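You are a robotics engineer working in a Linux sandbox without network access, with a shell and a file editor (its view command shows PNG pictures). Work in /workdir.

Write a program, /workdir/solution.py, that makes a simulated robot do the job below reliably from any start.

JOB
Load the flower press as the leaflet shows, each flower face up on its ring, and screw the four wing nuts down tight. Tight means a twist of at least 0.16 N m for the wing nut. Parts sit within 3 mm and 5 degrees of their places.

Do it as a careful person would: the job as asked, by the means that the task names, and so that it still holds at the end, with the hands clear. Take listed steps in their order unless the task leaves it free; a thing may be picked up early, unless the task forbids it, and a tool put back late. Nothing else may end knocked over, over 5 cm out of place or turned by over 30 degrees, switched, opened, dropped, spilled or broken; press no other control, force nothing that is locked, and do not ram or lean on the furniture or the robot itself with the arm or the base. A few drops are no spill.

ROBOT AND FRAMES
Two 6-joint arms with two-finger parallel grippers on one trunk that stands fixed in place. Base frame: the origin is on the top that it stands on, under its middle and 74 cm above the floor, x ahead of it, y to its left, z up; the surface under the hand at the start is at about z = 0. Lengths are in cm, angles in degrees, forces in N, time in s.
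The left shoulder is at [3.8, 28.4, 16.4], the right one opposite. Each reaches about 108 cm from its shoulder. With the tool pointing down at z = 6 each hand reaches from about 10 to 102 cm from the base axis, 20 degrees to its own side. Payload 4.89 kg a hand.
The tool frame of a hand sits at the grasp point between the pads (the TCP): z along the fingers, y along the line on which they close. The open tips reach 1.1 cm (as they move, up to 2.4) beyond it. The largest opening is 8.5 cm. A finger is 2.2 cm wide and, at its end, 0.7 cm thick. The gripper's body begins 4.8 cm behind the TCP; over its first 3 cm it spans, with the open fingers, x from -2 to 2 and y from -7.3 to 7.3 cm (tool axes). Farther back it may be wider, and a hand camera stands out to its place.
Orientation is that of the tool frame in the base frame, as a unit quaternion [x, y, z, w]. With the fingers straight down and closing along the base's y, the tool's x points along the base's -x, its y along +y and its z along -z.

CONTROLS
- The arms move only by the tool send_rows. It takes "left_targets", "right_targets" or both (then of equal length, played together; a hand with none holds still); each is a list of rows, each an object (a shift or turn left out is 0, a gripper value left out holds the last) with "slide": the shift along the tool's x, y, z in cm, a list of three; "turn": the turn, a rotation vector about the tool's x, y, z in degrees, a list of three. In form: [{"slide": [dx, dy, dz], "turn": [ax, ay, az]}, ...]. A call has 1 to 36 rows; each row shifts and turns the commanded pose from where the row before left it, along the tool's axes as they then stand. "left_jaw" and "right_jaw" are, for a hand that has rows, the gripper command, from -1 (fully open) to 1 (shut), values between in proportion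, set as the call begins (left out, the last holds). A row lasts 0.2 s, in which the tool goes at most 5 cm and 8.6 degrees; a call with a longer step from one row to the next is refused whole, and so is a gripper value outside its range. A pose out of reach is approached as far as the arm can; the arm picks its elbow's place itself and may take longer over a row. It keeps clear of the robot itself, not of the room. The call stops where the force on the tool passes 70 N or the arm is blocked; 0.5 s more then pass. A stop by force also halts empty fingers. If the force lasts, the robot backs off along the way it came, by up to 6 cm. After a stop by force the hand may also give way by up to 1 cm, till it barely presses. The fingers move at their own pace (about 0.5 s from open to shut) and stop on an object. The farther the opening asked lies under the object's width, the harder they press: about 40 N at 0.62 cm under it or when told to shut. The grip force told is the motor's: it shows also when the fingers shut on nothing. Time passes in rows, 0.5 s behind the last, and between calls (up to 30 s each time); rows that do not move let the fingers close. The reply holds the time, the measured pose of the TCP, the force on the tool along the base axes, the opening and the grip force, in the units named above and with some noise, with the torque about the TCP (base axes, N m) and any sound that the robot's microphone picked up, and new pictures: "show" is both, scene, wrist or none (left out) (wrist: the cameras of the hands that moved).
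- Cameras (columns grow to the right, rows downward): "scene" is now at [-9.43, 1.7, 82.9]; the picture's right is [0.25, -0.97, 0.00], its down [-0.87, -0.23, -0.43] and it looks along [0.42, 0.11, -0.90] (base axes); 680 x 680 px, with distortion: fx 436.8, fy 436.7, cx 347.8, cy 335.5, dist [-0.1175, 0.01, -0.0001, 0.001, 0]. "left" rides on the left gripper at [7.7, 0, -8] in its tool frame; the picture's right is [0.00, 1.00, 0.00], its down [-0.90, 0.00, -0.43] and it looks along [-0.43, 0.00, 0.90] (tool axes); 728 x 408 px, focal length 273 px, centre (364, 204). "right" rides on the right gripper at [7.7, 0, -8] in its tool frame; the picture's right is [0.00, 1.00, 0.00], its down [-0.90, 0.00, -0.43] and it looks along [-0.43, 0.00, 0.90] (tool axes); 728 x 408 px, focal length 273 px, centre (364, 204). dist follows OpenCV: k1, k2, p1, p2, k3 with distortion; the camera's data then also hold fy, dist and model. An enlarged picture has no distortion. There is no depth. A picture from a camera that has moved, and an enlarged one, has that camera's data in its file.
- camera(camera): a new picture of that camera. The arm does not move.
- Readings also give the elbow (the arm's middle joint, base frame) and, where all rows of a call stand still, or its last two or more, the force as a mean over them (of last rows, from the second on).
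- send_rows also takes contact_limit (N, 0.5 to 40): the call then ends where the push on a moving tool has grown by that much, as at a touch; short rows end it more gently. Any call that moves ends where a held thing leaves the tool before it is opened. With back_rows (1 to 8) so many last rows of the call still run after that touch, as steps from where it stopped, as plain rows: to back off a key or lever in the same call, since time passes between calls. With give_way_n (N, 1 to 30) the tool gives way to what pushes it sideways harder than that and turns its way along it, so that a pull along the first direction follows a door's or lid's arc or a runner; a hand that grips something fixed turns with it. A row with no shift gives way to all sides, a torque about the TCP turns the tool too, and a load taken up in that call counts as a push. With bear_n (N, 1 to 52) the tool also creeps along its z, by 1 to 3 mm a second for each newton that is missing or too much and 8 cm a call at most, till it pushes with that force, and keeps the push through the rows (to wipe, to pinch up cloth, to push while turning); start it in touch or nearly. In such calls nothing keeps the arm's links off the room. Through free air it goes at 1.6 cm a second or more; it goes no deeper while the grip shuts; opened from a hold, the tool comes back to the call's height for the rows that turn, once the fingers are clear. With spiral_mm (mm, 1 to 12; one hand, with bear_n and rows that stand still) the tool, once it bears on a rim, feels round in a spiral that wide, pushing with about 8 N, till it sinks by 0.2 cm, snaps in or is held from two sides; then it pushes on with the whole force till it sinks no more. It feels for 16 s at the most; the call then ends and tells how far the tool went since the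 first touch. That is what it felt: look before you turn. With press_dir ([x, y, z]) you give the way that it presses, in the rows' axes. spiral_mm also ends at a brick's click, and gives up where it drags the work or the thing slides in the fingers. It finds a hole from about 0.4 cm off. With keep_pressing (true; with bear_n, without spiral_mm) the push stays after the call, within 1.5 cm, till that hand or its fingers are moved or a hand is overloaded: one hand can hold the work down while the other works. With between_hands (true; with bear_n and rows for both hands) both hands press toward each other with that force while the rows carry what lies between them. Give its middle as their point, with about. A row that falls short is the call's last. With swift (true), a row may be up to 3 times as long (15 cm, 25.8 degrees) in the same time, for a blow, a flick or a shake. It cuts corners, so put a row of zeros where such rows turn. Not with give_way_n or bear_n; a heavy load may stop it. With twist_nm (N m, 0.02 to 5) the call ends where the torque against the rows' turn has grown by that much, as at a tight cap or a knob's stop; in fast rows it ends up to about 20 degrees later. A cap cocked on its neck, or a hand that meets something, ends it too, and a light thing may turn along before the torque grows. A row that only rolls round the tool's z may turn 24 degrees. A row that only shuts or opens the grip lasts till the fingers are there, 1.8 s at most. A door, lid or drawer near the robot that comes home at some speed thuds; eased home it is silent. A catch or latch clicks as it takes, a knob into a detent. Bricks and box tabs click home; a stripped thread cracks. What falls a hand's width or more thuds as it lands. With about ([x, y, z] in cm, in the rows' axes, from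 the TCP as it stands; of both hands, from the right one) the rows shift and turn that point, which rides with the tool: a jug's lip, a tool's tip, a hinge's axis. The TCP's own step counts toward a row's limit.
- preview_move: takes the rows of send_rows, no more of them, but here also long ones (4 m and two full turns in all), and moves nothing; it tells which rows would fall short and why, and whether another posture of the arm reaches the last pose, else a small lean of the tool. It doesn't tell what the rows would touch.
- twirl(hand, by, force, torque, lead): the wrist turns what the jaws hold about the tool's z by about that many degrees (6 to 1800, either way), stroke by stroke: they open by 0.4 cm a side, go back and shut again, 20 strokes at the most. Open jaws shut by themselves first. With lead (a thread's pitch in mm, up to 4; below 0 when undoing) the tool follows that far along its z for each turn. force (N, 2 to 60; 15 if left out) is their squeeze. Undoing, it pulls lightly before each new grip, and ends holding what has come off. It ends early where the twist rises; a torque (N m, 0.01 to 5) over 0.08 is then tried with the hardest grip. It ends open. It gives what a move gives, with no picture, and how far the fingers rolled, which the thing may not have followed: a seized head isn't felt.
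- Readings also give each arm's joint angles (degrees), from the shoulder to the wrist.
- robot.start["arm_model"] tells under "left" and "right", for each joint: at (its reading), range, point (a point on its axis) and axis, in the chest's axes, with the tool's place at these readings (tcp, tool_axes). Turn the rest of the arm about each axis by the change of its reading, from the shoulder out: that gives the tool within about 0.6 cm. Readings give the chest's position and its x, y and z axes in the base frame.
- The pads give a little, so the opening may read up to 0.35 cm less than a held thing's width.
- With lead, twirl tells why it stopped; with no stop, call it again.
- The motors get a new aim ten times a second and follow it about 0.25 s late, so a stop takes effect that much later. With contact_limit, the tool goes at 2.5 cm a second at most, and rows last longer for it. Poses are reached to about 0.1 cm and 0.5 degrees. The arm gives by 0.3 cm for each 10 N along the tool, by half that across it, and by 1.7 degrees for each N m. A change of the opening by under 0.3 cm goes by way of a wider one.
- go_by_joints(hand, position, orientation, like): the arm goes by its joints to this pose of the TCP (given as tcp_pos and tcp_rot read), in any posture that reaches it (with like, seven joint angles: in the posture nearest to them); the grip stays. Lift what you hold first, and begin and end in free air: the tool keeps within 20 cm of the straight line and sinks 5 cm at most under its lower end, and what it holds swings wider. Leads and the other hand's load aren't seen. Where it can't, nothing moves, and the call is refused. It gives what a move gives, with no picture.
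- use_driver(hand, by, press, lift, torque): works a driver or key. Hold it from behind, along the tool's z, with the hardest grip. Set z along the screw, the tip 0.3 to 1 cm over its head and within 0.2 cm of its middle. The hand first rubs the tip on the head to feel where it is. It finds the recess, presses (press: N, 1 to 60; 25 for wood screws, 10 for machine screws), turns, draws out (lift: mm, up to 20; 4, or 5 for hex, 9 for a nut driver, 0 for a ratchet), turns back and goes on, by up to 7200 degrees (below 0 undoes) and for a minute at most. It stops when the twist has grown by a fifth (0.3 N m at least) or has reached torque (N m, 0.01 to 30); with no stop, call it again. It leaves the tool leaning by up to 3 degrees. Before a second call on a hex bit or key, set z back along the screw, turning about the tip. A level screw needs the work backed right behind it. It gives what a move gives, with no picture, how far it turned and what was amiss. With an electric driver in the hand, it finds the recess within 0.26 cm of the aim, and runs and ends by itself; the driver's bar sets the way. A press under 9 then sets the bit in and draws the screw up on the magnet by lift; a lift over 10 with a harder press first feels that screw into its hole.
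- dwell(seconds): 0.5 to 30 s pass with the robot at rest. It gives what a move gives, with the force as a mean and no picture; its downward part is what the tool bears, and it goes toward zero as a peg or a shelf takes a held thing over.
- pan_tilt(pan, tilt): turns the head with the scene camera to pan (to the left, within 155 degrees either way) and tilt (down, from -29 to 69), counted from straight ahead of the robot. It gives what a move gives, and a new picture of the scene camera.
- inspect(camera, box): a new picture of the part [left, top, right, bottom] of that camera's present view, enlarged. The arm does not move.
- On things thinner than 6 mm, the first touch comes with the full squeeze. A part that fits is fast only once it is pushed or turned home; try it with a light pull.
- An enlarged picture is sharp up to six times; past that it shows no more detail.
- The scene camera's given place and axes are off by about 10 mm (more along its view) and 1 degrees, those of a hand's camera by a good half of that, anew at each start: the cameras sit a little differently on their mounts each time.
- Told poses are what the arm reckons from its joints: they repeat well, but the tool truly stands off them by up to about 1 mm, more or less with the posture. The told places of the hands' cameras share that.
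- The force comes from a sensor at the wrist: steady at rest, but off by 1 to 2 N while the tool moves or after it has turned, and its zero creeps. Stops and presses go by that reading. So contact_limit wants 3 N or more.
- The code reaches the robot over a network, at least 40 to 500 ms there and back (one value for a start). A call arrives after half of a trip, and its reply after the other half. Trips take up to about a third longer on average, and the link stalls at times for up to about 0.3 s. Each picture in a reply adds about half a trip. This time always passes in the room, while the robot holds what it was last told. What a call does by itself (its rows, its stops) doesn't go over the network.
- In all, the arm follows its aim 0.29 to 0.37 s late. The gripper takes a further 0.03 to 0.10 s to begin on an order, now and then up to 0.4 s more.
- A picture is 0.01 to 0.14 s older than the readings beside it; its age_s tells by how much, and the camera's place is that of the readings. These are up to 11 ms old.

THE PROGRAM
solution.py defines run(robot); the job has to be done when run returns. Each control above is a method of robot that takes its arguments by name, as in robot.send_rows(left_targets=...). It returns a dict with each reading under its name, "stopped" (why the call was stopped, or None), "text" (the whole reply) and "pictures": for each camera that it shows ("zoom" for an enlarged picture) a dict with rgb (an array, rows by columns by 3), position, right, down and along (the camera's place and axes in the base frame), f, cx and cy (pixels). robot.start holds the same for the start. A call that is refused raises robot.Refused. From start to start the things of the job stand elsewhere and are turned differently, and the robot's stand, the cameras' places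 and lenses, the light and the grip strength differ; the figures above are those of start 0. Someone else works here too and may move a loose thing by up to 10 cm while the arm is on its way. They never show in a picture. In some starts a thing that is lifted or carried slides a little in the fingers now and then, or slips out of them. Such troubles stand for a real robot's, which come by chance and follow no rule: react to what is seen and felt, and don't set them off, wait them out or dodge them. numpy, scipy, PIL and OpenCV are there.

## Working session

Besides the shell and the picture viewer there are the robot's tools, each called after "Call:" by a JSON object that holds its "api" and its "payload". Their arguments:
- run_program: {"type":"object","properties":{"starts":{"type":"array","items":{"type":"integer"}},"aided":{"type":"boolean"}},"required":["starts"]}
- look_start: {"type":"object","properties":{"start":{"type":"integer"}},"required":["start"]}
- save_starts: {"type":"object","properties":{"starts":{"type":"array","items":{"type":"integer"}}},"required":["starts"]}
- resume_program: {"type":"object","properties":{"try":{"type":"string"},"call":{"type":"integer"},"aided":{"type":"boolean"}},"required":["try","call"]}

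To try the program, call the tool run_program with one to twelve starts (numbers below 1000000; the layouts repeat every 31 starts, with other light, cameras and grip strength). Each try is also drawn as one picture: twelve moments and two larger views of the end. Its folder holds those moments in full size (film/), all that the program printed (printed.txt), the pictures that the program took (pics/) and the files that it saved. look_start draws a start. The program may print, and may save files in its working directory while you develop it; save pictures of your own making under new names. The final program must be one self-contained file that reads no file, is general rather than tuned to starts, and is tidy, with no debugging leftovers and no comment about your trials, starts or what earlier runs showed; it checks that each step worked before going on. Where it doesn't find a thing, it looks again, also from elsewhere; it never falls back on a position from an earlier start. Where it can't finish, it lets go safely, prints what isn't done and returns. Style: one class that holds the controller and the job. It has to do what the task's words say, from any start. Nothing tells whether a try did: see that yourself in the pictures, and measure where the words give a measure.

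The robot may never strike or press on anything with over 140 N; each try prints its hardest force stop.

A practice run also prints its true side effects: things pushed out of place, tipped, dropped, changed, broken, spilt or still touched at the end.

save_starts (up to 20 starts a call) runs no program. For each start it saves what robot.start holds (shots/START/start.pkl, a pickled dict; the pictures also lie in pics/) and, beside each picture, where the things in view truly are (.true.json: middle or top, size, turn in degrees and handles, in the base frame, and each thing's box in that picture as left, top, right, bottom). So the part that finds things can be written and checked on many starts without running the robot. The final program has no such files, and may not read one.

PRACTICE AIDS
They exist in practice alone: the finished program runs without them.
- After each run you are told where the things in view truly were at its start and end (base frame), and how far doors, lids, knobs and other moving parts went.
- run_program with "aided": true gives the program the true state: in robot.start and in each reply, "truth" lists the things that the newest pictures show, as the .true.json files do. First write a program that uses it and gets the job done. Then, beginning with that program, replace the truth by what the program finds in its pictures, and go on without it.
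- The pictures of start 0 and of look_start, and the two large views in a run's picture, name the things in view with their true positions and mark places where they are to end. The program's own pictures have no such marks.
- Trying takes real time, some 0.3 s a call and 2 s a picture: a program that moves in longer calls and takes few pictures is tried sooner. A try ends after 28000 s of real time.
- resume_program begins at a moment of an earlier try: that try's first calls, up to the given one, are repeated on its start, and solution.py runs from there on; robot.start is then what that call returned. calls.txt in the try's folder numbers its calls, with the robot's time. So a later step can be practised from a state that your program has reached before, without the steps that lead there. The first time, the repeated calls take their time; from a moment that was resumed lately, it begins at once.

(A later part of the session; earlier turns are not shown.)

Call:
{"api": "run_program", "payload": {"starts": [1,3,4,5,7,8,11,13]}}

```text
start 1: the program ran to its end; ended at 1541 s after 1088 calls; force stops 0; side effects: none; picture: runs/049_start1/film.png
truly, at the start (base frame, cm): blotter pad middle [21.0, 21.7, 2.9], turned -108.0 degrees; blotter pad middle [27.1, 46.5, 2.9], turned -72.0 degrees; blotter pad middle [49.8, 29.8, 2.9], turned -77.0 degrees; daisy head middle [45.7, 9.1, 2.3], turned -86.0 degrees; daisy head middle [46.2, 2.0, 2.3], turned -86.0 degrees; daisy head middle [46.6, -5.2, 2.3], turned -86.0 degrees; daisy head middle [47.1, -12.4, 2.3], turned -86.0 degrees; gerbera head middle [47.5, -20.4, 2.3], turned -86.0 degrees; press top board middle [17.8, -13.2, 4.6], turned -108.0 degrees; washer middle [32.1, -34.3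, 1.9], turned -100.0 degrees; washer middle [37.0, -35.2, 1.9], turned -100.0 degrees; washer middle [41.9, -36.0, 1.9], turned -100.0 degrees; washer middle [46.8, -36.8, 1.9], turned -100.0 degrees; wing nut middle [34.1, -16.5, 1.0], turned -32.0 degrees; leaflet middle [62.2, -2.2, 13.3], turned -89.0 degrees; peg board middle [46.6, -5.6, 1.0], turned -86.0 degrees
truly, at the end (base frame, cm): blotter pad middle [30.7, 3.1, 2.1], turned -90.0 degrees; blotter pad middle [30.5, 3.0, 4.5], turned 0.0 degrees; blotter pad middle [30.5, 3.1, 3.3], turned -90.0 degrees; daisy head middle [33.5, 6.0, 2.7], turned -101.0 degrees; press top board middle [30.6, 3.0, 7.0], turned -180.0 degrees; washer middle [24.4, -3.2, 6.2], turned -24.0 degrees; washer middle [36.7, 9.2, 6.2], turned -30.0 degrees; washer middle [36.7, -3.2, 6.2], turned -37.0 degrees; washer middle [24.3, 9.2, 6.2], turned -19.0 degrees; wing nut middle [36.7, -3.2, 8.1], turned 142.0 degrees; wing nut middle [15.2, -37.8, 1.0], turned 96.0 degrees; wing nut middle [36.7, 9.2, 8.1], turned -30.0 degrees; wing nut middle [24.3, -3.2, 8.1], turned 156.0 degrees
Trying again: a nut is not where it was
Trying again: no hand has room to grip a nut
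Trying again: no hand has room to grip a nut
Trying again: no hand has room to grip a nut
Trying again: no hand has room to grip a nut
Trying again: no hand has room to grip a nut
Stopped: no hand has room to grip a nut. Not done: putting on the wing nuts, tightening wing nut 1, tightening wing nut 2, tightening wing nut 3, tightening wing nut 4.

start 3: the program ran to its end; ended at 1086 s after 792 calls; force stops 0; side effects: none; picture: runs/049_start3/film.png
truly, at the start (base frame, cm): blotter pad middle [19.7, 20.2, 2.9], turned -107.0 degrees; blotter pad middle [23.6, 46.1, 2.9], turned -57.0 degrees; blotter pad middle [46.6, 33.3, 2.9], turned -107.0 degrees; daisy head middle [45.2, 15.1, 2.3], turned -90.0 degrees; daisy head middle [45.2, 7.9, 2.3], turned -90.0 degrees; daisy head middle [45.3, 0.7, 2.3], turned -90.0 degrees; daisy head middle [45.3, -6.5, 2.3], turned -90.0 degrees; gerbera head middle [45.4, -14.5, 2.3], turned -90.0 degrees; press top board middle [32.7, -14.3, 4.6], turned -87.0 degrees; washer middle [26.4, -30.3, 1.9], turned -90.0 degrees; washer middle [31.4, -30.4, 1.9], turned -90.0 degrees; washer middle [36.4, -30.4, 1.9], turned -90.0 degrees; washer middle [41.4, -30.4, 1.9], turned -90.0 degrees; wing nut middle [46.1, -21.2, 1.0], turned -21.0 degrees; wing nut middle [16.0, -9.0, 1.0], turned 30.0 degrees; wing nut middle [32.0, -42.5, 1.0], turned 82.0 degrees
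truly, at the end (base frame, cm): blotter pad middle [30.5, 3.0, 2.1], turned -90.0 degrees; blotter pad middle [30.4, 3.1, 3.3], turned 0.0 degrees; blotter pad middle [30.5, 3.0, 4.5], turned 180.0 degrees; daisy head middle [27.6, 0.0, 2.7], turned -105.0 degrees; daisy head middle [33.3, 5.9, 2.7], turned -104.0 degrees; press top board middle [30.4, 3.0, 7.0], turned -90.0 degrees; washer middle [24.3, 9.3, 6.2], turned -151.0 degrees; washer middle [24.3, -3.2, 6.2], turned -25.0 degrees; washer middle [36.7, 9.2, 6.2], turned -32.0 degrees; washer middle [36.7, -3.2, 6.2], turned -38.0 degrees; wing nut middle [36.7, -3.2, 8.1], turned -38.0 degrees; wing nut middle [39.4, 9.7, 1.1], turned 69.0 degrees; wing nut middle [24.3, -3.2, 8.1], turned 156.0 degrees; wing nut middle [24.3, 9.2, 8.1], turned -151.0 degrees; short rose middle [18.2, -99.0, 5.5], turned 110.0 degrees; peg board middle [45.3, 0.3, 1.0], turned -90.0 degrees
Trying again: a nut turns without getting tight
Trying again: the left hand has no room at the place for a nut
Trying again: the left hand has no room at the place for a nut
Trying again: the left hand has no room at the place for a nut
Trying again: the left hand has no room at the place for a nut
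Stopped: the left hand has no room at the place for a nut. Not done: tightening wing nut 1, tightening wing nut 2, tightening wing nut 3, tightening wing nut 4.

start 4: the program ran to its end; ended at 1483 s after 1145 calls; force stops 0; side effects: none; picture: runs/049_start4/film.png
truly, at the start (base frame, cm): blotter pad middle [20.8, 29.6, 2.9], turned -108.0 degrees; blotter pad middle [24.5, 50.8, 2.9], turned -127.0 degrees; blotter pad middle [48.3, 40.2, 2.9], turned -107.0 degrees; daisy head middle [45.7, 20.2, 2.3], turned -89.0 degrees; daisy head middle [45.9, 13.0, 2.3], turned -89.0 degrees; daisy head middle [46.1, 5.8, 2.3], turned -89.0 degrees; daisy head middle [46.2, -1.4, 2.3], turned -89.0 degrees; gerbera head middle [46.4, -9.4, 2.3], turned -89.0 degrees; press top board middle [31.5, -4.3, 4.6], turned -82.0 degrees; washer middle [24.1, -21.2, 1.9], turned -86.0 degrees; washer middle [29.1, -20.9, 1.9], turned -86.0 degrees; washer middle [34.1, -20.5, 1.9], turned -86.0 degrees; washer middle [39.1, -20.2, 1.9], turned -86.0 degrees; wing nut middle [19.6, -32.8, 1.0], turned 2.0 degrees; wing nut middle [45.8, -23.7, 1.0], turned -168.0 degrees; wing nut middle [5.2, -9.7, 1.0], turned -164.0 degrees
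truly, at the end (base frame, cm): blotter pad middle [30.5, 13.0, 2.1], turned -90.0 degrees; blotter pad middle [30.5, 12.9, 3.3], turned -90.0 degrees; blotter pad middle [30.5, 13.0, 4.5], turned 0.0 degrees; daisy head middle [33.4, 15.8, 2.7], turned -12.0 degrees; daisy head middle [33.4, 10.2, 2.7], turned -103.0 degrees; press top board middle [30.5, 13.0, 7.0], turned -90.0 degrees; washer middle [24.3, 19.2, 6.2], turned -18.0 degrees; washer middle [36.7, 6.8, 6.2], turned -33.0 degrees; washer middle [24.3, 6.9, 6.2], turned -22.0 degrees; wing nut middle [36.7, 6.8, 7.3], turned 40.0 degrees; wing nut middle [24.3, 6.8, 7.3], turned 164.0 degrees; wing nut middle [24.3, 19.2, 7.3], turned 167.0 degrees; wing nut middle [36.7, 19.2, 7.3], turned 154.0 degrees; rest block middle [24.5, 50.8, 1.3], turned -127.0 degrees; rest block middle [48.3, 40.2, 1.3], turned -107.0 degrees; rest block middle [20.8, 29.6, 1.3], turned -108.0 degrees
The press is loaded and its four wing nuts are tight.

start 5: the program ran to its end; ended at 805 s after 615 calls; force stops 0; side effects: none; picture: runs/049_start5/film.png
truly, at the start (base frame, cm): blotter pad middle [15.4, 21.7, 2.9], turned -102.0 degrees; blotter pad middle [25.7, 46.0, 2.9], turned -118.0 degrees; blotter pad middle [53.2, 28.7, 2.9], turned -83.0 degrees; daisy head middle [46.0, 13.8, 2.3], turned -90.0 degrees; daisy head middle [46.0, 6.6, 2.3], turned -90.0 degrees; daisy head middle [46.0, -0.6, 2.3], turned -90.0 degrees; daisy head middle [46.0, -7.8, 2.3], turned -90.0 degrees; gerbera head middle [46.0, -15.8, 2.3], turned -90.0 degrees; press top board middle [32.2, -13.5, 4.6], turned -101.0 degrees; washer middle [28.7, -31.7, 1.9], turned -93.0 degrees; washer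 middle [33.7, -32.0, 1.9], turned -93.0 degrees; washer middle [38.7, -32.2, 1.9], turned -93.0 degrees; washer middle [43.7, -32.4, 1.9], turned -93.0 degrees; wing nut middle [42.4, -38.4, 1.8], turned -129.0 degrees; wing nut middle [18.8, 0.4, 1.0], turned 38.0 degrees; wing nut middle [11.2, -17.4, 1.0], turned -125.0 degrees
truly, at the end (base frame, cm): blotter pad middle [30.7, 3.1, 2.1], turned -91.0 degrees; blotter pad middle [30.5, 3.1, 3.3], turned -90.0 degrees; blotter pad middle [30.7, 3.0, 4.5], turned 178.0 degrees; daisy head middle [27.7, 0.1, 2.7], turned 166.0 degrees; daisy head middle [33.5, 0.1, 2.7], turned -76.0 degrees; press top board middle [30.6, 3.0, 7.0], turned -90.0 degrees; washer middle [36.8, -3.2, 6.2], turned -38.0 degrees; washer middle [24.4, -3.2, 6.2], turned -26.0 degrees; washer middle [36.7, 9.2, 6.2], turned -31.0 degrees; washer middle [24.4, 9.2, 6.2], turned -21.0 degrees; wing nut middle [42.4, -38.4, 1.8], turned -129.0 degrees; wing nut middle [19.0, 0.4, 1.0], turned 39.0 degrees; wing nut middle [11.2, -17.4, 1.0], turned -125.0 degrees; wing nut middle [35.7, -46.1, 1.0], turned 25.0 degrees; rest block middle [25.7, 46.0, 1.3], turned -118.0 degrees; parts board middle [36.0, -34.9, 0.9], turned -93.0 degrees
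Trying again: the nut did not come along
Trying again: the nut did not come along
Trying again: the nut did not come along
Trying again: the nut did not come along
Trying again: the nut did not come along
Stopped: the nut did not come along. Not done: putting on the wing nuts, tightening wing nut 1, tightening wing nut 2, tightening wing nut 3, tightening wing nut 4.

start 7: the program ran to its end; ended at 1576 s after 1203 calls; force stops 0; side effects: none; picture: runs/049_start7/film.png
truly, at the start (base frame, cm): blotter pad middle [26.7, 30.3, 2.9], turned -96.0 degrees; blotter pad middle [24.9, 52.6, 2.9], turned -90.0 degrees; blotter pad middle [51.8, 39.8, 2.9], turned -58.0 degrees; daisy head middle [44.7, 24.8, 2.3], turned -84.0 degrees; daisy head middle [45.5, 17.6, 2.3], turned -84.0 degrees; daisy head middle [46.2, 10.5, 2.3], turned -84.0 degrees; daisy head middle [46.9, 3.3, 2.3], turned -84.0 degrees; gerbera head middle [47.7, -4.6, 2.3], turned -84.0 degrees; press top board middle [22.7, -6.9, 4.6], turned -89.0 degrees; washer middle [24.1, -31.1, 1.9], turned -57.0 degrees; washer middle [28.3, -28.4, 1.9], turned -57.0 degrees; washer middle [32.5, -25.7, 1.9], turned -57.0 degrees; washer middle [36.7, -23.0, 1.9], turned -57.0 degrees; wing nut middle [39.2, -5.5, 1.0], turned -97.0 degrees; wing nut middle [33.4, -29.9, 1.8], turned -139.0 degrees; wing nut middle [46.4, -22.7, 1.0], turned -86.0 degrees
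truly, at the end (base frame, cm): blotter pad middle [30.3, 13.0, 3.3], turned -90.0 degrees; blotter pad middle [30.6, 13.0, 2.1], turned -90.0 degrees; blotter pad middle [30.5, 13.1, 4.5], turned 180.0 degrees; press top board middle [30.5, 13.1, 7.0], turned -90.0 degrees; washer middle [24.3, 19.2, 6.2], turned 38.0 degrees; washer middle [24.3, 6.8, 6.2], turned 4.0 degrees; washer middle [36.7, 6.8, 6.2], turned -31.0 degrees; washer middle [36.7, 19.2, 6.2], turned -26.0 degrees; wing nut middle [36.7, 19.2, 7.3], turned -123.0 degrees; wing nut middle [36.7, 6.8, 7.3], turned -27.0 degrees; wing nut middle [24.3, 6.8, 7.3], turned -17.0 degrees; wing nut middle [24.3, 19.2, 7.3], turned -14.0 degrees; rest block middle [24.9, 52.6, 1.3], turned -90.0 degrees; rest block middle [51.8, 39.8, 1.3], turned -58.0 degrees; rest block middle [26.7, 30.3, 1.3], turned -96.0 degrees; parts board middle [32.0, -29.4, 0.9], turned -57.0 degrees
Trying again: a nut is not where it was
The press is loaded and its four wing nuts are tight.

start 8: the program ran to its end; ended at 1368 s after 1128 calls; force stops 0; side effects: none; picture: runs/049_start8/film.png
truly, at the start (base frame, cm): blotter pad middle [20.5, 26.3, 2.9], turned -78.0 degrees; blotter pad middle [26.1, 55.8, 2.9], turned -89.0 degrees; blotter pad middle [51.5, 39.2, 2.9], turned -57.0 degrees; daisy head middle [44.2, 24.5, 2.3], turned -89.0 degrees; daisy head middle [44.3, 17.3, 2.3], turned -89.0 degrees; daisy head middle [44.4, 10.1, 2.3], turned -89.0 degrees; daisy head middle [44.5, 2.9, 2.3], turned -89.0 degrees; gerbera head middle [44.6, -5.1, 2.3], turned -89.0 degrees; press top board middle [20.0, -5.1, 4.6], turned -78.0 degrees; washer middle [19.7, -22.3, 1.9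], turned -103.0 degrees; washer middle [24.6, -23.5, 1.9], turned -103.0 degrees; washer middle [29.5, -24.6, 1.9], turned -103.0 degrees; washer middle [34.4, -25.7, 1.9], turned -103.0 degrees; wing nut middle [45.3, -21.7, 1.0], turned 162.0 degrees; wing nut middle [51.7, -25.1, 1.0], turned 138.0 degrees; wing nut middle [33.1, -9.6, 1.0], turned 164.0 degrees
truly, at the end (base frame, cm): blotter pad middle [30.7, 12.9, 2.1], turned -90.0 degrees; blotter pad middle [30.6, 13.0, 4.5], turned -90.0 degrees; blotter pad middle [30.5, 13.1, 3.3], turned -90.0 degrees; daisy head middle [27.6, 15.9, 2.7], turned -103.0 degrees; daisy head middle [33.7, 15.8, 2.7], turned -12.0 degrees; press top board middle [30.6, 13.0, 7.0], turned -90.0 degrees; washer middle [24.2, 19.2, 6.2], turned -17.0 degrees; washer middle [36.7, 6.8, 6.2], turned -32.0 degrees; washer middle [24.3, 6.8, 6.2], turned -21.0 degrees; wing nut middle [36.7, 6.8, 7.3], turned 147.0 degrees; wing nut middle [24.3, 6.8, 7.3], turned 164.0 degrees; wing nut middle [36.7, 19.2, 7.3], turned 154.0 degrees; wing nut middle [24.3, 19.2, 7.3], turned -13.0 degrees; rest block middle [26.1, 55.8, 1.3], turned -89.0 degrees; rest block middle [51.5, 39.2, 1.3], turned -57.0 degrees; parts board middle [26.4, -26.7, 0.9], turned -103.0 degrees
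The press is loaded and its four wing nuts are tight.

start 11: the program ran to its end; ended at 1545 s after 1227 calls; force stops 0; side effects: none; picture: runs/049_start11/film.png
truly, at the start (base frame, cm): blotter pad middle [24.1, -1.5, 2.9], turned -59.0 degrees; blotter pad middle [15.8, 19.8, 2.9], turned -102.0 degrees; blotter pad middle [46.9, 8.6, 2.9], turned -61.0 degrees; daisy head middle [46.2, -7.4, 2.3], turned -89.0 degrees; daisy head middle [46.3, -14.6, 2.3], turned -89.0 degrees; daisy head middle [46.4, -21.8, 2.3], turned -89.0 degrees; daisy head middle [46.5, -29.0, 2.3], turned -89.0 degrees; gerbera head middle [46.5, -37.0, 2.3], turned -89.0 degrees; press top board middle [30.4, -35.5, 4.6], turned -94.0 degrees; washer middle [25.8, -55.8, 1.9], turned -91.0 degrees; washer middle [30.8, -55.9, 1.9], turned -91.0 degrees; washer middle [35.8, -56.0, 1.9], turned -91.0 degrees; washer middle [40.8, -56.1, 1.9], turned -91.0 degrees; wing nut middle [17.0, -29.2, 1.0], turned -36.0 degrees; wing nut middle [20.7, -48.6, 1.0], turned 29.0 degrees; wing nut middle [43.2, -48.6, 1.0], turned -83.0 degrees
truly, at the end (base frame, cm): blotter pad middle [30.7, -17.0, 4.5], turned -90.0 degrees; blotter pad middle [30.4, -17.0, 3.3], turned 0.0 degrees; blotter pad middle [30.4, -17.0, 2.1], turned -180.0 degrees; daisy head middle [27.5, -19.9, 2.7], turned -76.0 degrees; daisy head middle [33.3, -14.0, 2.7], turned -75.0 degrees; press top board middle [30.6, -17.0, 7.0], turned -90.0 degrees; washer middle [24.2, -10.8, 6.2], turned -30.0 degrees; washer middle [24.3, -23.2, 6.2], turned -45.0 degrees; washer middle [36.7, -10.8, 6.2], turned -44.0 degrees; washer middle [36.7, -23.2, 6.2], turned -58.0 degrees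; wing nut middle [24.3, -10.8, 7.3], turned -26.0 degrees; wing nut middle [36.7, -23.2, 7.3], turned 130.0 degrees; wing nut middle [36.7, -10.8, 7.3], turned -33.0 degrees; wing nut middle [24.3, -23.2, 7.3], turned -37.0 degrees; rest block middle [30.4, -35.5, 1.3], turned -94.0 degrees; parts board middle [33.3, -58.7, 0.9], turned -91.0 degrees
Trying again: the nut did not come along
Trying again: the nut did not come along
The press is loaded and its four wing nuts are tight.

start 13: the program ran to its end; ended at 1119 s after 751 calls; force stops 0; side effects: none; picture: runs/049_start13/film.png
truly, at the start (base frame, cm): blotter pad middle [16.0, 20.0, 2.9], turned -78.0 degrees; blotter pad middle [38.1, 50.7, 2.9], turned -90.0 degrees; blotter pad middle [50.6, 33.1, 2.9], turned -83.0 degrees; daisy head middle [43.7, 19.3, 2.3], turned -83.0 degrees; daisy head middle [44.7, 12.2, 2.3], turned -83.0 degrees; daisy head middle [45.6, 5.0, 2.3], turned -83.0 degrees; daisy head middle [46.5, -2.1, 2.3], turned -83.0 degrees; gerbera head middle [47.5, -10.0, 2.3], turned -83.0 degrees; press top board middle [29.9, -11.7, 4.6], turned -87.0 degrees; washer middle [19.9, -30.2, 1.9], turned -102.0 degrees; washer middle [24.7, -31.3, 1.9], turned -102.0 degrees; washer middle [29.6, -32.3, 1.9], turned -102.0 degrees; washer middle [34.5, -33.4, 1.9], turned -102.0 degrees; wing nut middle [50.1, -27.2, 1.0], turned 49.0 degrees; wing nut middle [8.9, -5.5, 1.0], turned -88.0 degrees; wing nut middle [37.7, -23.7, 1.0], turned -166.0 degrees
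truly, at the end (base frame, cm): blotter pad middle [30.5, 8.0, 2.1], turned 0.0 degrees; blotter pad middle [30.4, 8.0, 3.3], turned -180.0 degrees; blotter pad middle [30.4, 8.0, 4.5], turned 90.0 degrees; daisy head middle [33.4, 11.0, 2.7], turned 171.0 degrees; daisy head middle [33.4, 5.2, 2.7], turned -98.0 degrees; press top board middle [30.5, 8.1, 7.0], turned -90.0 degrees; washer middle [24.3, 14.2, 6.2], turned -151.0 degrees; washer middle [36.7, 1.8, 6.2], turned -143.0 degrees; washer middle [24.3, 1.8, 6.2], turned -23.0 degrees; washer middle [36.7, 14.2, 6.2], turned -32.0 degrees; wing nut middle [24.3, 1.8, 8.1], turned 157.0 degrees; wing nut middle [36.7, 1.8, 8.1], turned 146.0 degrees; wing nut middle [36.7, 14.2, 8.1], turned -132.0 degrees; wing nut middle [54.1, -22.2, 0.7], turned 51.0 degrees; rest block middle [38.1, 50.7, 1.3], turned -90.0 degrees; parts board middle [26.6, -34.5, 0.9], turned -102.0 degrees
Trying again: the nut did not come along
Trying again: the nut did not come along
Trying again: the nut did not come along
Trying again: a nut is not where it was
Trying again: a nut is not where it was
Trying again: a nut is not where it was
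Trying again: a nut is not where it was
Trying again: a nut is not where it was
Stopped: a nut is not where it was. Not done: putting on the wing nuts, tightening wing nut 1, tightening wing nut 2, tightening wing nut 3, tightening wing nut 4.
```

```bash
cd /workdir; for n in 1 3; do echo "== $n"; sed -n '/checkpoint s8/,$p' runs/049_start$n/log.txt | grep -v "brass\|sight\|stroke" | cut -c1-170; done
```

```text
== 1
[596s #468] checkpoint s8
[598s #473] pick nut right [ 34.19 -16.19   1.  ] nut 406.57 0 4.277 0
[603s #479] locate nut [ 34.12 -16.44   0.98] miss 0.021
[610s #483] gripped right [34.13, -16.4, 3.22] F [0.6, 0.3, 0.4] T [-0.06, 0.11, 0.01] w 3.84 22.5 
[612s #485] in hand nut 1.212 [0.05 0.04 0.   0.   0.   0.  ]
[615s #489] tip 0.856 [-0.02  0.    0.  ]
[617s #491] in hand nut 1.212 [-0.02 -0.03  0.    0.    0.   -0.  ]
[625s #496] threaded nut 0.624
[630s #503] pick nut right [24.04 -5.26  1.  ] nut 428.699 0 0.686 0
[632s #506] SETBACK a nut is not where it was
[642s #518] pick nut right [ 25.66 -43.23   1.  ] nut 363.965 -20 3.943 0
[651s #524] locate nut [ 25.58 -43.78   0.88] miss 0.034
[658s #528] gripped right [26.06, -43.48, 3.32] F [0.0, 0.5, 0.2] T [-0.06, -0.01, 0.03] w 3.84 21.6 
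[660s #530] in hand nut 1.119 [ 0.01 -0.06  0.    0.    0.    0.  ]
[663s #534] in hand nut 1.038 [ 0.  0.  0. -0. -0.  0.]
[671s #539] pick nut right [ 17.76 -13.11   3.43] nut 398.864 0 1.182 0
[675s #545] locate nut [ 17.85 -13.13   3.42] miss 0.027
[681s #549] gripped right [17.83, -13.17, 5.67] F [-0.4, 0.3, 0.3] T [-0.04, -0.06, 0.0] w 3.84 21.7 
[683s #551] in hand nut 1.263 [-0.02 -0.01  0.   -0.   -0.    0.  ]
[686s #555] tip 0.919 [ 0.   -0.03  0.  ]
[688s #557] in hand nut 1.238 [-0.01 -0.02  0.   -0.   -0.   -0.  ]
[694s #560] threaded nut 0.724
[699s #567] pick nut right [ 12.13 -30.27   1.  ] boss 86.521 -35 1.567 0
[706s #573] locate nut [ 11.96 -30.79   0.89] miss 0.023
[713s #577] gripped right [11.96, -29.93, 2.75] F [-0.1, 0.2, -0.1] T [-0.02, 0.0, 0.0] w 1.57 22.8 
[714s #579] in hand nut 0.864 [ 0.02 -0.02 -0.   -0.    0.   -0.  ]
[717s #583] in hand nut 0.959 [ 0.   -0.02  0.   -0.   -0.    0.  ]
[724s #588] pick nut right [ 17.81 -13.13   3.54] nut 342.181 0 1.293 0
[731s #594] locate nut [ 17.81 -13.12   3.42] miss 0.012
[738s #598] gripped right [17.89, -13.14, 5.6] F [0.2, -0.4, 0.2] T [0.05, 0.04, 0.0] w 3.81 22.6 
[739s #600] in hand nut 1.275 [-0.04 -0.   -0.   -0.    0.    0.  ]
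[743s #604] tip 0.896 [-0.02  0.    0.  ]
[745s #606] in hand nut 1.259 [ 0.06  0.02  0.   -0.   -0.    0.  ]
[754s #612] threaded nut 0.671
[759s #619] preview right [ 15.8  -36.65   2.68] right hand would fall short: row 18, 19 (row 18: the arm would meet the robot's body; short by 2.7 cm and 0.0 degrees; no
[759s #620] preview right [ 16.16 -37.37   2.94] right hand would fall short: row 20, 21 (row 20: the arm would meet the robot's body; short by 1.4 cm and 0.0 degrees; no
[759s #621] preview right [ 15.84 -36.6    2.31] right hand would fall short: row 18, 19 (row 18: the arm would meet the robot's body; short by 2.7 cm and 0.0 degrees; no
[766s #624] preview right [ 15.8  -36.65   2.68] right hand would fall short: row 18, 19 (row 18: the arm would meet the robot's body; short by 2.6 cm and 0.0 degrees; no
[766s #625] preview right [ 16.16 -37.37   2.94] right hand would fall short: row 20, 21 (row 20: the arm would meet the robot's body; short by 1.4 cm and 0.0 degrees; no
[766s #626] preview right [ 15.84 -36.6    2.31] right hand would fall short: row 18, 19 (row 18: the arm would meet the robot's body; short by 2.7 cm and 0.0 degrees; no
[771s #629] preview right [ 15.8  -36.65   2.68] right hand would fall short: row 18, 19 (row 18: the arm would meet the robot's body; short by 2.6 cm and 0.0 degrees; no
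[771s #630] preview right [ 16.16 -37.37   2.94] right hand would fall short: row 20, 21 (row 20: the arm would meet the robot's body; short by 1.4 cm and 0.0 degrees; no
[771s #631] preview right [ 15.84 -36.6    2.31] right hand would fall short: row 18, 19 (row 18: the arm would meet the robot's body; short by 2.7 cm and 0.0 degrees; no
[794s #636] preview left [ 16.12 -37.37   3.28] left hand would fall short: row 36 (row 36: the arm would meet the robot's body; short by 2.2 cm and 0.0 degrees; no clear
[794s #637] preview left [ 15.8  -36.65   2.68] left hand would fall short: row 36 (row 36: the arm would meet the robot's body; short by 3.8 cm and 0.0 degrees; no clear
[809s #641] preview right [ 15.8  -36.65   2.68] right hand would fall short: row 35, 36 (row 35: the arm would meet the robot's body; short by 2.6 cm and 0.0 degrees; no
[809s #642] preview right [ 16.16 -37.37   2.94] right hand would fall short: row 29, 30 (row 29: the arm would meet the robot's body; short by 1.4 cm and 0.0 degrees; no
[809s #643] preview right [ 15.84 -36.6    2.31] right hand would fall short: row 35, 36 (row 35: the arm would meet the robot's body; short by 2.6 cm and 0.0 degrees; no
[809s #644] preview right [ 15.42 -36.52   2.68] right hand would fall short: row 35, 36 (row 35: the arm would meet the robot's body; short by 4.0 cm and 0.0 degrees; no
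[809s #645] preview right [ 16.16 -37.55   2.94] right hand would fall short: row 28, 29 (row 28: the arm would meet the robot's body; short by 2.0 cm and 0.0 degrees; no
[809s #646] preview right [ 16.12 -37.37   3.28] right hand would fall short: row 29, 30 (row 29: the arm would meet the robot's body; short by 1.3 cm and 0.0 degrees; no
[809s #647] preview right [ 15.43 -36.46   2.31] right hand would fall short: row 35, 36 (row 35: the arm would meet the robot's body; short by 4.3 cm and 0.0 degrees; no
[809s #648] preview right [ 15.   -36.5    2.31] right hand would fall short: row 35, 36 (row 35: the arm would meet the robot's body; short by 5.2 cm and 0.0 degrees; no
[809s #649] preview right [ 16.12 -37.72   2.94] right hand would fall short: row 27, 28 (row 27: the arm would meet the robot's body; short by 2.9 cm and 0.0 degrees; no
[821s #653] preview left [ 16.16 -37.37   2.94] left hand would fall short: row 34, 35 (row 34: the arm would meet the other arm; short by 8.5 cm and 0.0 degrees; no clea
[827s #656] preview right [ 15.8  -36.65   2.68] right hand would fall short: row 15, 16 (row 15: the arm would meet the robot's body; short by 2.6 cm and 0.0 degrees; no
[827s #657] preview right [ 16.16 -37.37   2.94] right hand would fall short: row 14, 15 (row 14: the arm would meet the robot's body; short by 1.4 cm and 0.0 degrees; no
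[827s #658] preview right [ 15.84 -36.6    2.31] right hand would fall short: row 16, 17 (row 16: the arm would meet the robot's body; short by 2.6 cm and 0.0 degrees; no
[827s #659] preview right [ 15.42 -36.52   2.68] right hand would fall short: row 17, 18 (row 17: the arm would meet the robot's body; short by 4.0 cm and 0.0 degrees; no
[827s #660] preview right [ 16.16 -37.55   2.94] right hand would fall short: row 14, 15 (row 14: the arm would meet the robot's body; short by 2.0 cm and 0.0 degrees; no
[827s #661] preview right [ 16.12 -37.37   3.28] right hand would fall short: row 14, 15 (row 14: the arm would meet the robot's body; short by 1.3 cm and 0.0 degrees; no
[827s #662] preview right [ 15.43 -36.46   2.31] right hand would fall short: row 18, 19 (row 18: the arm would meet the robot's body; short by 4.5 cm and 0.0 degrees; no
[827s #663] preview right [ 16.12 -37.72   2.94] right hand would fall short: row 14, 15 (row 14: the arm would meet the robot's body; short by 2.9 cm and 0.0 degrees; no
[827s #664] preview right [ 15.   -36.5    2.31] right hand would fall short: row 21, 22 (row 21: the arm would meet the robot's body; short by 5.0 cm and 0.0 degrees; no
[834s #667] preview left [ 15.8  -36.65   2.68] left hand would fall short: row 35, 36 (row 35: the arm would meet the robot's body; short by 2.9 cm and 0.0 degrees; no c
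[841s #670] preview right [ 15.8  -36.65   2.68] right hand would fall short: row 26, 27 (row 26: the arm would meet the robot's body; short by 2.4 cm and 0.0 degrees; no
[841s #671] preview right [ 16.16 -37.37   2.94] right hand would fall short: row 25, 26 (row 25: the arm would meet the robot's body; short by 1.3 cm and 0.0 degrees; no
[847s #674] preview left [ 16.12 -37.37   3.28] left hand would fall short: row 36 (row 36: the arm would meet the robot's body; short by 2.9 cm and 0.0 degrees; no clear
[847s #675] preview right [ 15.84 -36.6    2.31] right hand would fall short: row 35, 36 (row 35: the arm would meet the robot's body; short by 2.4 cm and 0.0 degrees; no
[847s #676] preview right [ 15.42 -36.52   2.68] right hand would fall short: row 35, 36 (row 35: the arm would meet the robot's body; short by 3.9 cm and 0.0 degrees; no
[847s #677] preview right [ 16.16 -37.55   2.94] right hand would fall short: row 28, 29 (row 28: the arm would meet the robot's body; short by 1.9 cm and 0.0 degrees; no
[847s #678] preview left [ 15.8  -36.65   2.68] left hand would fall short: row 36 (row 36: the arm would meet the robot's body; short by 4.5 cm and 0.0 degrees; no clear
[847s #679] preview right [ 16.12 -37.37   3.28] right hand would fall short: row 29, 30 (row 29: the arm would meet the robot's body; short by 1.1 cm and 0.0 degrees; no
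[847s #680] preview right [ 15.43 -36.46   2.31] right hand would fall short: row 35, 36 (row 35: the arm would meet the robot's body; short by 4.2 cm and 0.0 degrees; no
[847s #681] preview left [ 15.41 -36.61   2.89] left hand would fall short: row 36 (row 36: the arm would meet the robot's body; short by 7.0 cm and 0.0 degrees; no clear
[847s #682] preview right [ 16.12 -37.72   2.94] right hand would fall short: row 27, 28 (row 27: the arm would meet the robot's body; short by 2.6 cm and 0.0 degrees; no
[847s #682] SETBACK no hand has room to grip a nut
[897s #699] preview right [ 15.8  -36.65   2.68] right hand would fall short: row 18, 19 (row 18: the arm would meet the robot's body; short by 2.6 cm and 0.0 degrees; no
[897s #700] preview right [ 16.16 -37.37   2.94] right hand would fall short: row 20, 21 (row 20: the arm would meet the robot's body; short by 1.6 cm and 0.0 degrees; no
[897s #701] preview right [ 15.84 -36.6    2.31] right hand would fall short: row 18, 19 (row 18: the arm would meet the robot's body; short by 2.7 cm and 0.0 degrees; no
[902s #704] preview right [ 15.8  -36.65   2.68] right hand would fall short: row 18, 19 (row 18: the arm would meet the robot's body; short by 2.6 cm and 0.0 degrees; no
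[902s #705] preview right [ 16.16 -37.37   2.94] right hand would fall short: row 20, 21 (row 20: the arm would meet the robot's body; short by 1.6 cm and 0.0 degrees; no
[902s #706] preview right [ 15.84 -36.6    2.31] right hand would fall short: row 18, 19 (row 18: the arm would meet the robot's body; short by 2.7 cm and 0.0 degrees; no
[908s #709] preview right [ 15.8  -36.65   2.68] right hand would fall short: row 18, 19 (row 18: the arm would meet the robot's body; short by 2.7 cm and 0.0 degrees; no
[908s #710] preview right [ 16.16 -37.37   2.94] right hand would fall short: row 20, 21 (row 20: the arm would meet the robot's body; short by 1.6 cm and 0.0 degrees; no
[908s #711] preview right [ 15.84 -36.6    2.31] right hand would fall short: row 18, 19 (row 18: the arm would meet the robot's body; short by 2.7 cm and 0.0 degrees; no
[931s #716] preview left [ 16.12 -37.37   3.28] left hand would fall short: row 36 (row 36: the arm would meet the robot's body; short by 2.5 cm and 0.0 degrees; no clear
[931s #717] preview left [ 15.8  -36.65   2.68] left hand would fall short: row 36 (row 36: the arm would meet the robot's body; short by 3.9 cm and 0.0 degrees; no clear
[946s #721] preview right [ 15.8  -36.65   2.68] right hand would fall short: row 35, 36 (row 35: the arm would meet the robot's body; short by 2.6 cm and 0.0 degrees; no
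[946s #722] preview right [ 16.16 -37.37   2.94] right hand would fall short: row 29, 30 (row 29: the arm would meet the robot's body; short by 1.4 cm and 0.0 degrees; no
[946s #723] preview right [ 15.84 -36.6    2.31] right hand would fall short: row 35, 36 (row 35: the arm would meet the robot's body; short by 2.7 cm and 0.0 degrees; no
[946s #724] preview right [ 15.42 -36.52   2.68] right hand would fall short: row 35, 36 (row 35: the arm would meet the robot's body; short by 4.2 cm and 0.0 degrees; no
[946s #725] preview right [ 16.16 -37.55   2.94] right hand would fall short: row 28, 29 (row 28: the arm would meet the robot's body; short by 2.2 cm and 0.0 degrees; no
[946s #726] preview right [ 16.12 -37.37   3.28] right hand would fall short: row 29, 30 (row 29: the arm would meet the robot's body; short by 1.3 cm and 0.0 degrees; no
[946s #727] preview right [ 15.43 -36.46   2.31] right hand would fall short: row 35, 36 (row 35: the arm would meet the robot's body; short by 4.5 cm and 0.0 degrees; no
[946s #728] preview right [ 15.   -36.5    2.31] right hand would fall short: row 35, 36 (row 35: the arm would meet the robot's body; short by 5.2 cm and 0.0 degrees; no
[946s #729] preview right [ 16.12 -37.72   2.94] right hand would fall short: row 27, 28 (row 27: the arm would meet the robot's body; short by 3.0 cm and 0.0 degrees; no
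[958s #733] preview left [ 16.16 -37.37   2.94] left hand would fall short: row 34, 35 (row 34: the arm would meet the other arm; short by 7.0 cm and 0.0 degrees; no clea
[964s #736] preview right [ 15.8  -36.65   2.68] right hand would fall short: row 15, 16 (row 15: the arm would meet the robot's body; short by 2.6 cm and 0.0 degrees; no
[964s #737] preview right [ 16.16 -37.37   2.94] right hand would fall short: row 14, 15 (row 14: the arm would meet the robot's body; short by 1.3 cm and 0.0 degrees; no
[964s #738] preview right [ 15.84 -36.6    2.31] right hand would fall short: row 16, 17 (row 16: the arm would meet the robot's body; short by 2.6 cm and 0.0 degrees; no
[964s #739] preview right [ 15.42 -36.52   2.68] right hand would fall short: row 17, 18 (row 17: the arm would meet the robot's body; short by 4.2 cm and 0.0 degrees; no
[964s #740] preview right [ 16.16 -37.55   2.94] right hand would fall short: row 14, 15 (row 14: the arm would meet the robot's body; short by 2.0 cm and 0.0 degrees; no
[964s #741] preview right [ 16.12 -37.37   3.28] right hand would fall short: row 14, 15 (row 14: the arm would meet the robot's body; short by 1.3 cm and 0.0 degrees; no
[964s #742] preview right [ 15.43 -36.46   2.31] right hand would fall short: row 18, 19 (row 18: the arm would meet the robot's body; short by 4.5 cm and 0.0 degrees; no
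[964s #743] preview right [ 16.12 -37.72   2.94] right hand would fall short: row 14, 15 (row 14: the arm would meet the robot's body; short by 2.9 cm and 0.0 degrees; no
[964s #744] preview right [ 15.   -36.5    2.31] right hand would fall short: row 21, 22 (row 21: the arm would meet the robot's body; short by 5.2 cm and 0.0 degrees; no
[971s #747] preview left [ 15.8  -36.65   2.68] left hand would fall short: row 35, 36 (row 35: the arm would meet the robot's body; short by 2.7 cm and 0.0 degrees; no c
[979s #750] preview right [ 15.8  -36.65   2.68] right hand would fall short: row 26, 27 (row 26: the arm would meet the robot's body; short by 2.6 cm and 0.0 degrees; no
[979s #751] preview right [ 16.16 -37.37   2.94] right hand would fall short: row 25, 26 (row 25: the arm would meet the robot's body; short by 1.6 cm and 0.0 degrees; no
< truncated lines 113-222 >
...y; short by 1.0 cm and 0.0 degrees; n
[1355s #964] preview right [ 15.84 -36.6    2.31] right hand would fall short: row 35, 36 (row 35: the arm would meet the robot's body; short by 2.3 cm and 0.0 degrees; n
[1355s #965] preview right [ 15.42 -36.52   2.68] right hand would fall short: row 35, 36 (row 35: the arm would meet the robot's body; short by 3.9 cm and 0.0 degrees; n
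[1355s #966] preview right [ 16.16 -37.55   2.94] right hand would fall short: row 28, 29 (row 28: the arm would meet the robot's body; short by 1.9 cm and 0.0 degrees; n
[1355s #967] preview right [ 16.12 -37.37   3.28] right hand would fall short: row 29, 30 (row 29: the arm would meet the robot's body; short by 0.9 cm and 0.0 degrees; n
[1355s #968] preview right [ 15.43 -36.46   2.31] right hand would fall short: row 35, 36 (row 35: the arm would meet the robot's body; short by 4.3 cm and 0.0 degrees; n
[1355s #969] preview right [ 15.   -36.5    2.31] right hand would fall short: row 35, 36 (row 35: the arm would meet the robot's body; short by 4.6 cm and 0.0 degrees; n
[1355s #970] preview right [ 16.12 -37.72   2.94] right hand would fall short: row 27, 28 (row 27: the arm would meet the robot's body; short by 2.9 cm and 0.0 degrees; n
[1367s #974] preview left [ 16.16 -37.37   2.94] left hand would fall short: row 34, 35 (row 34: the arm would meet the other arm; short by 8.9 cm and 0.0 degrees; no cle
[1373s #977] preview right [ 15.8  -36.65   2.68] right hand would fall short: row 15, 16 (row 15: the arm would meet the robot's body; short by 2.2 cm and 0.0 degrees; n
[1373s #978] preview right [ 16.16 -37.37   2.94] right hand would fall short: row 14, 15 (row 14: the arm would meet the robot's body; short by 1.1 cm and 0.0 degrees; n
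[1373s #979] preview right [ 15.84 -36.6    2.31] right hand would fall short: row 16, 17 (row 16: the arm would meet the robot's body; short by 2.3 cm and 0.0 degrees; n
[1373s #980] preview right [ 15.42 -36.52   2.68] right hand would fall short: row 17, 18 (row 17: the arm would meet the robot's body; short by 3.9 cm and 0.0 degrees; n
[1373s #981] preview right [ 16.16 -37.55   2.94] right hand would fall short: row 14, 15 (row 14: the arm would meet the robot's body; short by 2.0 cm and 0.0 degrees; n
[1373s #982] preview right [ 16.12 -37.37   3.28] right hand would fall short: row 14, 15 (row 14: the arm would meet the robot's body; short by 1.0 cm and 0.0 degrees; n
[1373s #983] preview right [ 15.43 -36.46   2.31] right hand would fall short: row 18, 19 (row 18: the arm would meet the robot's body; short by 4.5 cm and 0.0 degrees; n
[1373s #984] preview right [ 16.12 -37.72   2.94] right hand would fall short: row 14, 15 (row 14: the arm would meet the robot's body; short by 3.0 cm and 0.0 degrees; n
[1373s #985] preview right [ 15.   -36.5    2.31] right hand would fall short: row 21, 22 (row 21: the arm would meet the robot's body; short by 4.6 cm and 0.0 degrees; n
[1380s #988] preview left [ 15.8  -36.65   2.68] left hand would fall short: row 35, 36 (row 35: the arm would meet the robot's body; short by 2.4 cm and 0.0 degrees; no 
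[1387s #991] preview right [ 15.8  -36.65   2.68] right hand would fall short: row 26, 27 (row 26: the arm would meet the robot's body; short by 2.4 cm and 0.0 degrees; n
[1387s #992] preview right [ 16.16 -37.37   2.94] right hand would fall short: row 25, 26 (row 25: the arm would meet the robot's body; short by 1.1 cm and 0.0 degrees; n
[1392s #995] preview left [ 16.12 -37.37   3.28] left hand would fall short: row 36 (row 36: the arm would meet the robot's body; short by 2.3 cm and 0.0 degrees; no clea
[1392s #996] preview right [ 15.84 -36.6    2.31] right hand would fall short: row 35, 36 (row 35: the arm would meet the robot's body; short by 2.4 cm and 0.0 degrees; n
[1392s #997] preview right [ 15.42 -36.52   2.68] right hand would fall short: row 35, 36 (row 35: the arm would meet the robot's body; short by 4.0 cm and 0.0 degrees; n
[1392s #998] preview right [ 16.16 -37.55   2.94] right hand would fall short: row 28, 29 (row 28: the arm would meet the robot's body; short by 2.0 cm and 0.0 degrees; n
[1392s #999] preview left [ 15.8  -36.65   2.68] left hand would fall short: row 36 (row 36: the arm would meet the robot's body; short by 3.9 cm and 0.0 degrees; no clea
[1392s #1000] preview right [ 16.12 -37.37   3.28] right hand would fall short: row 29, 30 (row 29: the arm would meet the robot's body; short by 1.0 cm and 0.0 degrees; 
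[1392s #1001] preview right [ 15.43 -36.46   2.31] right hand would fall short: row 35, 36 (row 35: the arm would meet the robot's body; short by 4.5 cm and 0.0 degrees; 
[1392s #1002] preview left [ 15.41 -36.61   2.89] left hand would fall short: row 36 (row 36: the arm would meet the robot's body; short by 6.6 cm and 0.0 degrees; no cle
[1392s #1003] preview right [ 16.12 -37.72   2.94] right hand would fall short: row 27, 28 (row 27: the arm would meet the robot's body; short by 2.9 cm and 0.0 degrees; 
[1392s #1003] SETBACK no hand has room to grip a nut
[1442s #1020] preview right [ 15.8  -36.65   2.68] right hand would fall short: row 18, 19 (row 18: the arm would meet the robot's body; short by 1.9 cm and 0.0 degrees; 
[1442s #1021] preview right [ 16.16 -37.37   2.94] right hand would fall short: row 20, 21 (row 20: the arm would meet the robot's body; short by 0.9 cm and 0.0 degrees; 
[1442s #1022] preview right [ 15.84 -36.6    2.31] right hand would fall short: row 18, 19 (row 18: the arm would meet the robot's body; short by 2.0 cm and 0.0 degrees; 
[1447s #1025] preview right [ 15.8  -36.65   2.68] right hand would fall short: row 18, 19 (row 18: the arm would meet the robot's body; short by 1.9 cm and 0.0 degrees; 
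[1447s #1026] preview right [ 16.16 -37.37   2.94] right hand would fall short: row 20, 21 (row 20: the arm would meet the robot's body; short by 0.9 cm and 0.0 degrees; 
[1447s #1027] preview right [ 15.84 -36.6    2.31] right hand would fall short: row 18, 19 (row 18: the arm would meet the robot's body; short by 2.0 cm and 0.0 degrees; 
[1453s #1030] preview right [ 15.8  -36.65   2.68] right hand would fall short: row 18, 19 (row 18: the arm would meet the robot's body; short by 1.9 cm and 0.0 degrees; 
[1453s #1031] preview right [ 16.16 -37.37   2.94] right hand would fall short: row 20, 21 (row 20: the arm would meet the robot's body; short by 0.7 cm and 0.0 degrees; 
[1453s #1032] preview right [ 15.84 -36.6    2.31] right hand would fall short: row 18, 19 (row 18: the arm would meet the robot's body; short by 2.0 cm and 0.0 degrees; 
[1476s #1037] preview left [ 16.12 -37.37   3.28] left hand would fall short: row 36 (row 36: the arm would meet the robot's body; short by 2.2 cm and 0.0 degrees; no cle
[1476s #1038] preview left [ 15.8  -36.65   2.68] left hand would fall short: row 36 (row 36: the arm would meet the robot's body; short by 3.7 cm and 0.0 degrees; no cle
[1491s #1042] preview right [ 15.8  -36.65   2.68] right hand would fall short: row 35, 36 (row 35: the arm would meet the robot's body; short by 2.2 cm and 0.0 degrees; 
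[1491s #1043] preview right [ 16.16 -37.37   2.94] right hand would fall short: row 29, 30 (row 29: the arm would meet the robot's body; short by 0.9 cm and 0.0 degrees; 
[1491s #1044] preview right [ 15.84 -36.6    2.31] right hand would fall short: row 35, 36 (row 35: the arm would meet the robot's body; short by 2.4 cm and 0.0 degrees; 
[1491s #1045] preview right [ 15.42 -36.52   2.68] right hand would fall short: row 35, 36 (row 35: the arm would meet the robot's body; short by 4.0 cm and 0.0 degrees; 
[1491s #1046] preview right [ 16.16 -37.55   2.94] right hand would fall short: row 28, 29 (row 28: the arm would meet the robot's body; short by 1.9 cm and 0.0 degrees; 
[1491s #1047] preview right [ 16.12 -37.37   3.28] right hand would fall short: row 29, 30 (row 29: the arm would meet the robot's body; short by 0.7 cm and 0.0 degrees; 
[1491s #1048] preview right [ 15.43 -36.46   2.31] right hand would fall short: row 35, 36 (row 35: the arm would meet the robot's body; short by 4.6 cm and 0.0 degrees; 
[1491s #1049] preview right [ 15.   -36.5    2.31] right hand would fall short: row 35, 36 (row 35: the arm would meet the robot's body; short by 4.9 cm and 0.0 degrees; 
[1491s #1050] preview right [ 16.12 -37.72   2.94] right hand would fall short: row 27, 28 (row 27: the arm would meet the robot's body; short by 2.9 cm and 0.0 degrees; 
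[1503s #1054] preview left [ 16.16 -37.37   2.94] left hand would fall short: row 35, 36 (row 35: the arm would meet the other arm; short by 8.2 cm and 0.0 degrees; no cl
[1509s #1057] preview right [ 15.8  -36.65   2.68] right hand would fall short: row 15, 16 (row 15: the arm would meet the robot's body; short by 1.9 cm and 0.0 degrees; 
[1509s #1058] preview right [ 16.16 -37.37   2.94] right hand would fall short: row 14, 15 (row 14: the arm would meet the robot's body; short by 0.7 cm and 0.0 degrees; 
[1509s #1059] preview right [ 15.84 -36.6    2.31] right hand would fall short: row 16, 17 (row 16: the arm would meet the robot's body; short by 2.0 cm and 0.0 degrees; 
[1509s #1060] preview right [ 15.42 -36.52   2.68] right hand would fall short: row 17, 18 (row 17: the arm would meet the robot's body; short by 3.7 cm and 0.0 degrees; 
[1509s #1061] preview right [ 16.16 -37.55   2.94] right hand would fall short: row 14, 15 (row 14: the arm would meet the robot's body; short by 1.7 cm and 0.0 degrees; 
[1509s #1062] preview right [ 16.12 -37.37   3.28] right hand would fall short: row 14, 15 (row 14: the arm would meet the robot's body; short by 0.6 cm and 0.0 degrees; 
[1509s #1063] preview right [ 15.43 -36.46   2.31] right hand would fall short: row 18, 19 (row 18: the arm would meet the robot's body; short by 4.2 cm and 0.0 degrees; 
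[1509s #1064] preview right [ 16.12 -37.72   2.94] right hand would fall short: row 14, 15 (row 14: the arm would meet the robot's body; short by 2.7 cm and 0.0 degrees; 
[1509s #1065] preview right [ 15.   -36.5    2.31] right hand would fall short: row 21, 22 (row 21: the arm would meet the robot's body; short by 4.5 cm and 0.0 degrees; 
[1516s #1068] preview left [ 15.8  -36.65   2.68] left hand would fall short: row 35, 36 (row 35: the arm would meet the robot's body; short by 2.9 cm and 0.0 degrees; no
[1523s #1071] preview right [ 15.8  -36.65   2.68] right hand would fall short: row 26, 27 (row 26: the arm would meet the robot's body; short by 1.9 cm and 0.0 degrees; 
[1523s #1072] preview right [ 16.16 -37.37   2.94] right hand would fall short: row 25, 26 (row 25: the arm would meet the robot's body; short by 0.9 cm and 0.0 degrees; 
[1528s #1075] preview left [ 16.12 -37.37   3.28] left hand would fall short: row 35, 36 (row 35: the arm would meet the robot's body; short by 1.1 cm and 0.0 degrees; no
[1528s #1076] preview right [ 15.84 -36.6    2.31] right hand would fall short: row 35, 36 (row 35: the arm would meet the robot's body; short by 2.2 cm and 0.0 degrees; 
[1528s #1077] preview right [ 15.42 -36.52   2.68] right hand would fall short: row 35, 36 (row 35: the arm would meet the robot's body; short by 3.9 cm and 0.0 degrees; 
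[1528s #1078] preview right [ 16.16 -37.55   2.94] right hand would fall short: row 28, 29 (row 28: the arm would meet the robot's body; short by 1.9 cm and 0.0 degrees; 
[1528s #1079] preview left [ 15.8  -36.65   2.68] left hand would fall short: row 36 (row 36: the arm would meet the robot's body; short by 4.1 cm and 0.0 degrees; no cle
[1528s #1080] preview right [ 16.12 -37.37   3.28] right hand would fall short: row 29, 30 (row 29: the arm would meet the robot's body; short by 0.9 cm and 0.0 degrees; 
[1528s #1081] preview right [ 15.43 -36.46   2.31] right hand would fall short: row 35, 36 (row 35: the arm would meet the robot's body; short by 4.3 cm and 0.0 degrees; 
[1528s #1082] preview left [ 15.41 -36.61   2.89] left hand would fall short: row 36 (row 36: the arm would meet the robot's body; short by 6.8 cm and 0.0 degrees; no cle
[1528s #1083] preview right [ 16.12 -37.72   2.94] right hand would fall short: row 27, 28 (row 27: the arm would meet the robot's body; short by 2.9 cm and 0.0 degrees; 
== 3
[657s #472] checkpoint s8
[665s #479] pick nut left [15.89 -8.73  1.  ] nut -51.533 0 1.903 0
[670s #485] locate nut [15.9  -8.98  0.97] miss 0.005
[678s #489] gripped left [15.92, -9.0, 3.19] F [-0.9, 0.6, -0.1] T [-0.1, -0.14, -0.02] w 3.82 12.3 
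[679s #491] in hand nut 1.119 [ 0.06  0.    0.   -0.    0.   -0.  ]
[684s #495] tip 0.889 [-0.02  0.04  0.  ]
[686s #497] in hand nut 1.242 [ 0.03  0.04  0.   -0.   -0.    0.  ]
[695s #503] threaded nut 0.665
[706s #512] pick nut right [ 31.98 -41.44   1.  ] nut 390.413 0 3.446 0
[712s #518] locate nut [ 31.92 -42.57   0.96] miss 0.009
[721s #523] gripped right [31.88, -42.6, 3.17] F [0.0, 0.3, 0.2] T [-0.03, 0.0, -0.01] w 3.82 12.5 
[723s #525] in hand nut 1.105 [-0.09  0.03  0.    0.   -0.   -0.  ]
[728s #529] tip 0.856 [0. 0. 0.]
[730s #531] in hand nut 1.059 [0.05 0.   0.   0.   0.   0.  ]
[736s #534] threaded nut 0.68
[742s #541] preview right [ 14.01 -19.62   3.23] right hand would fall short: row 14 (row 14: the arm would meet the robot's body; short by 0.8 cm and 0.0 degrees; no cle
[742s #542] pick nut right [ 46.   -21.04   1.  ] nut 417.778 0 2.498 0
[749s #548] locate nut [ 46.05 -21.27   0.88] miss 0.005
[758s #554] gripped right [46.01, -21.24, 3.14] F [-0.7, -0.1, 0.0] T [0.01, -0.11, 0.01] w 3.82 13.5 
[760s #556] in hand nut 1.148 [ 0.03 -0.03  0.    0.    0.    0.  ]
[764s #560] tip 0.87 [0.02 0.   0.  ]
[766s #562] in hand nut 1.139 [-0.02  0.02  0.   -0.   -0.   -0.  ]
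[775s #568] threaded nut 0.734
[781s #575] preview right [ 14.01 -19.62   3.23] right hand would fall short: row 14 (row 14: the arm would meet the robot's body; short by 0.8 cm and 0.0 degrees; no cle
[786s #578] preview right [ 14.01 -19.62   3.23] right hand would fall short: row 14 (row 14: the arm would meet the robot's body; short by 0.8 cm and 0.0 degrees; no cle
[801s #582] pick nut left [ 14.01 -19.62   1.  ] nut 263.808 0 4.277 90
[820s #589] locate nut [ 14.08 -19.92   1.03] miss 0.012
[827s #593] gripped left [14.05, -19.94, 3.26] F [-0.3, -0.2, -0.2] T [0.01, -0.04, 0.0] w 3.82 14.2 
[829s #595] in hand nut 1.16 [ 0.12 -0.03  0.    0.    0.    0.  ]
[832s #599] tip 0.902 [0.02 0.02 0.  ]
[835s #601] in hand nut 1.236 [-0.06  0.12  0.   -0.    0.   -0.  ]
[844s #607] threaded nut 0.59
[850s #613] checkpoint s9
[855s #620] locate nut [36.67  9.22  8.01] miss 0.03
[1048s #768] SETBACK a nut turns without getting tight
[1054s #772] SETBACK the left hand has no room at the place for a nut
[1061s #776] SETBACK the left hand has no room at the place for a nut
[1067s #780] SETBACK the left hand has no room at the place for a nut
[1074s #784] SETBACK the left hand has no room at the place for a nut
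```

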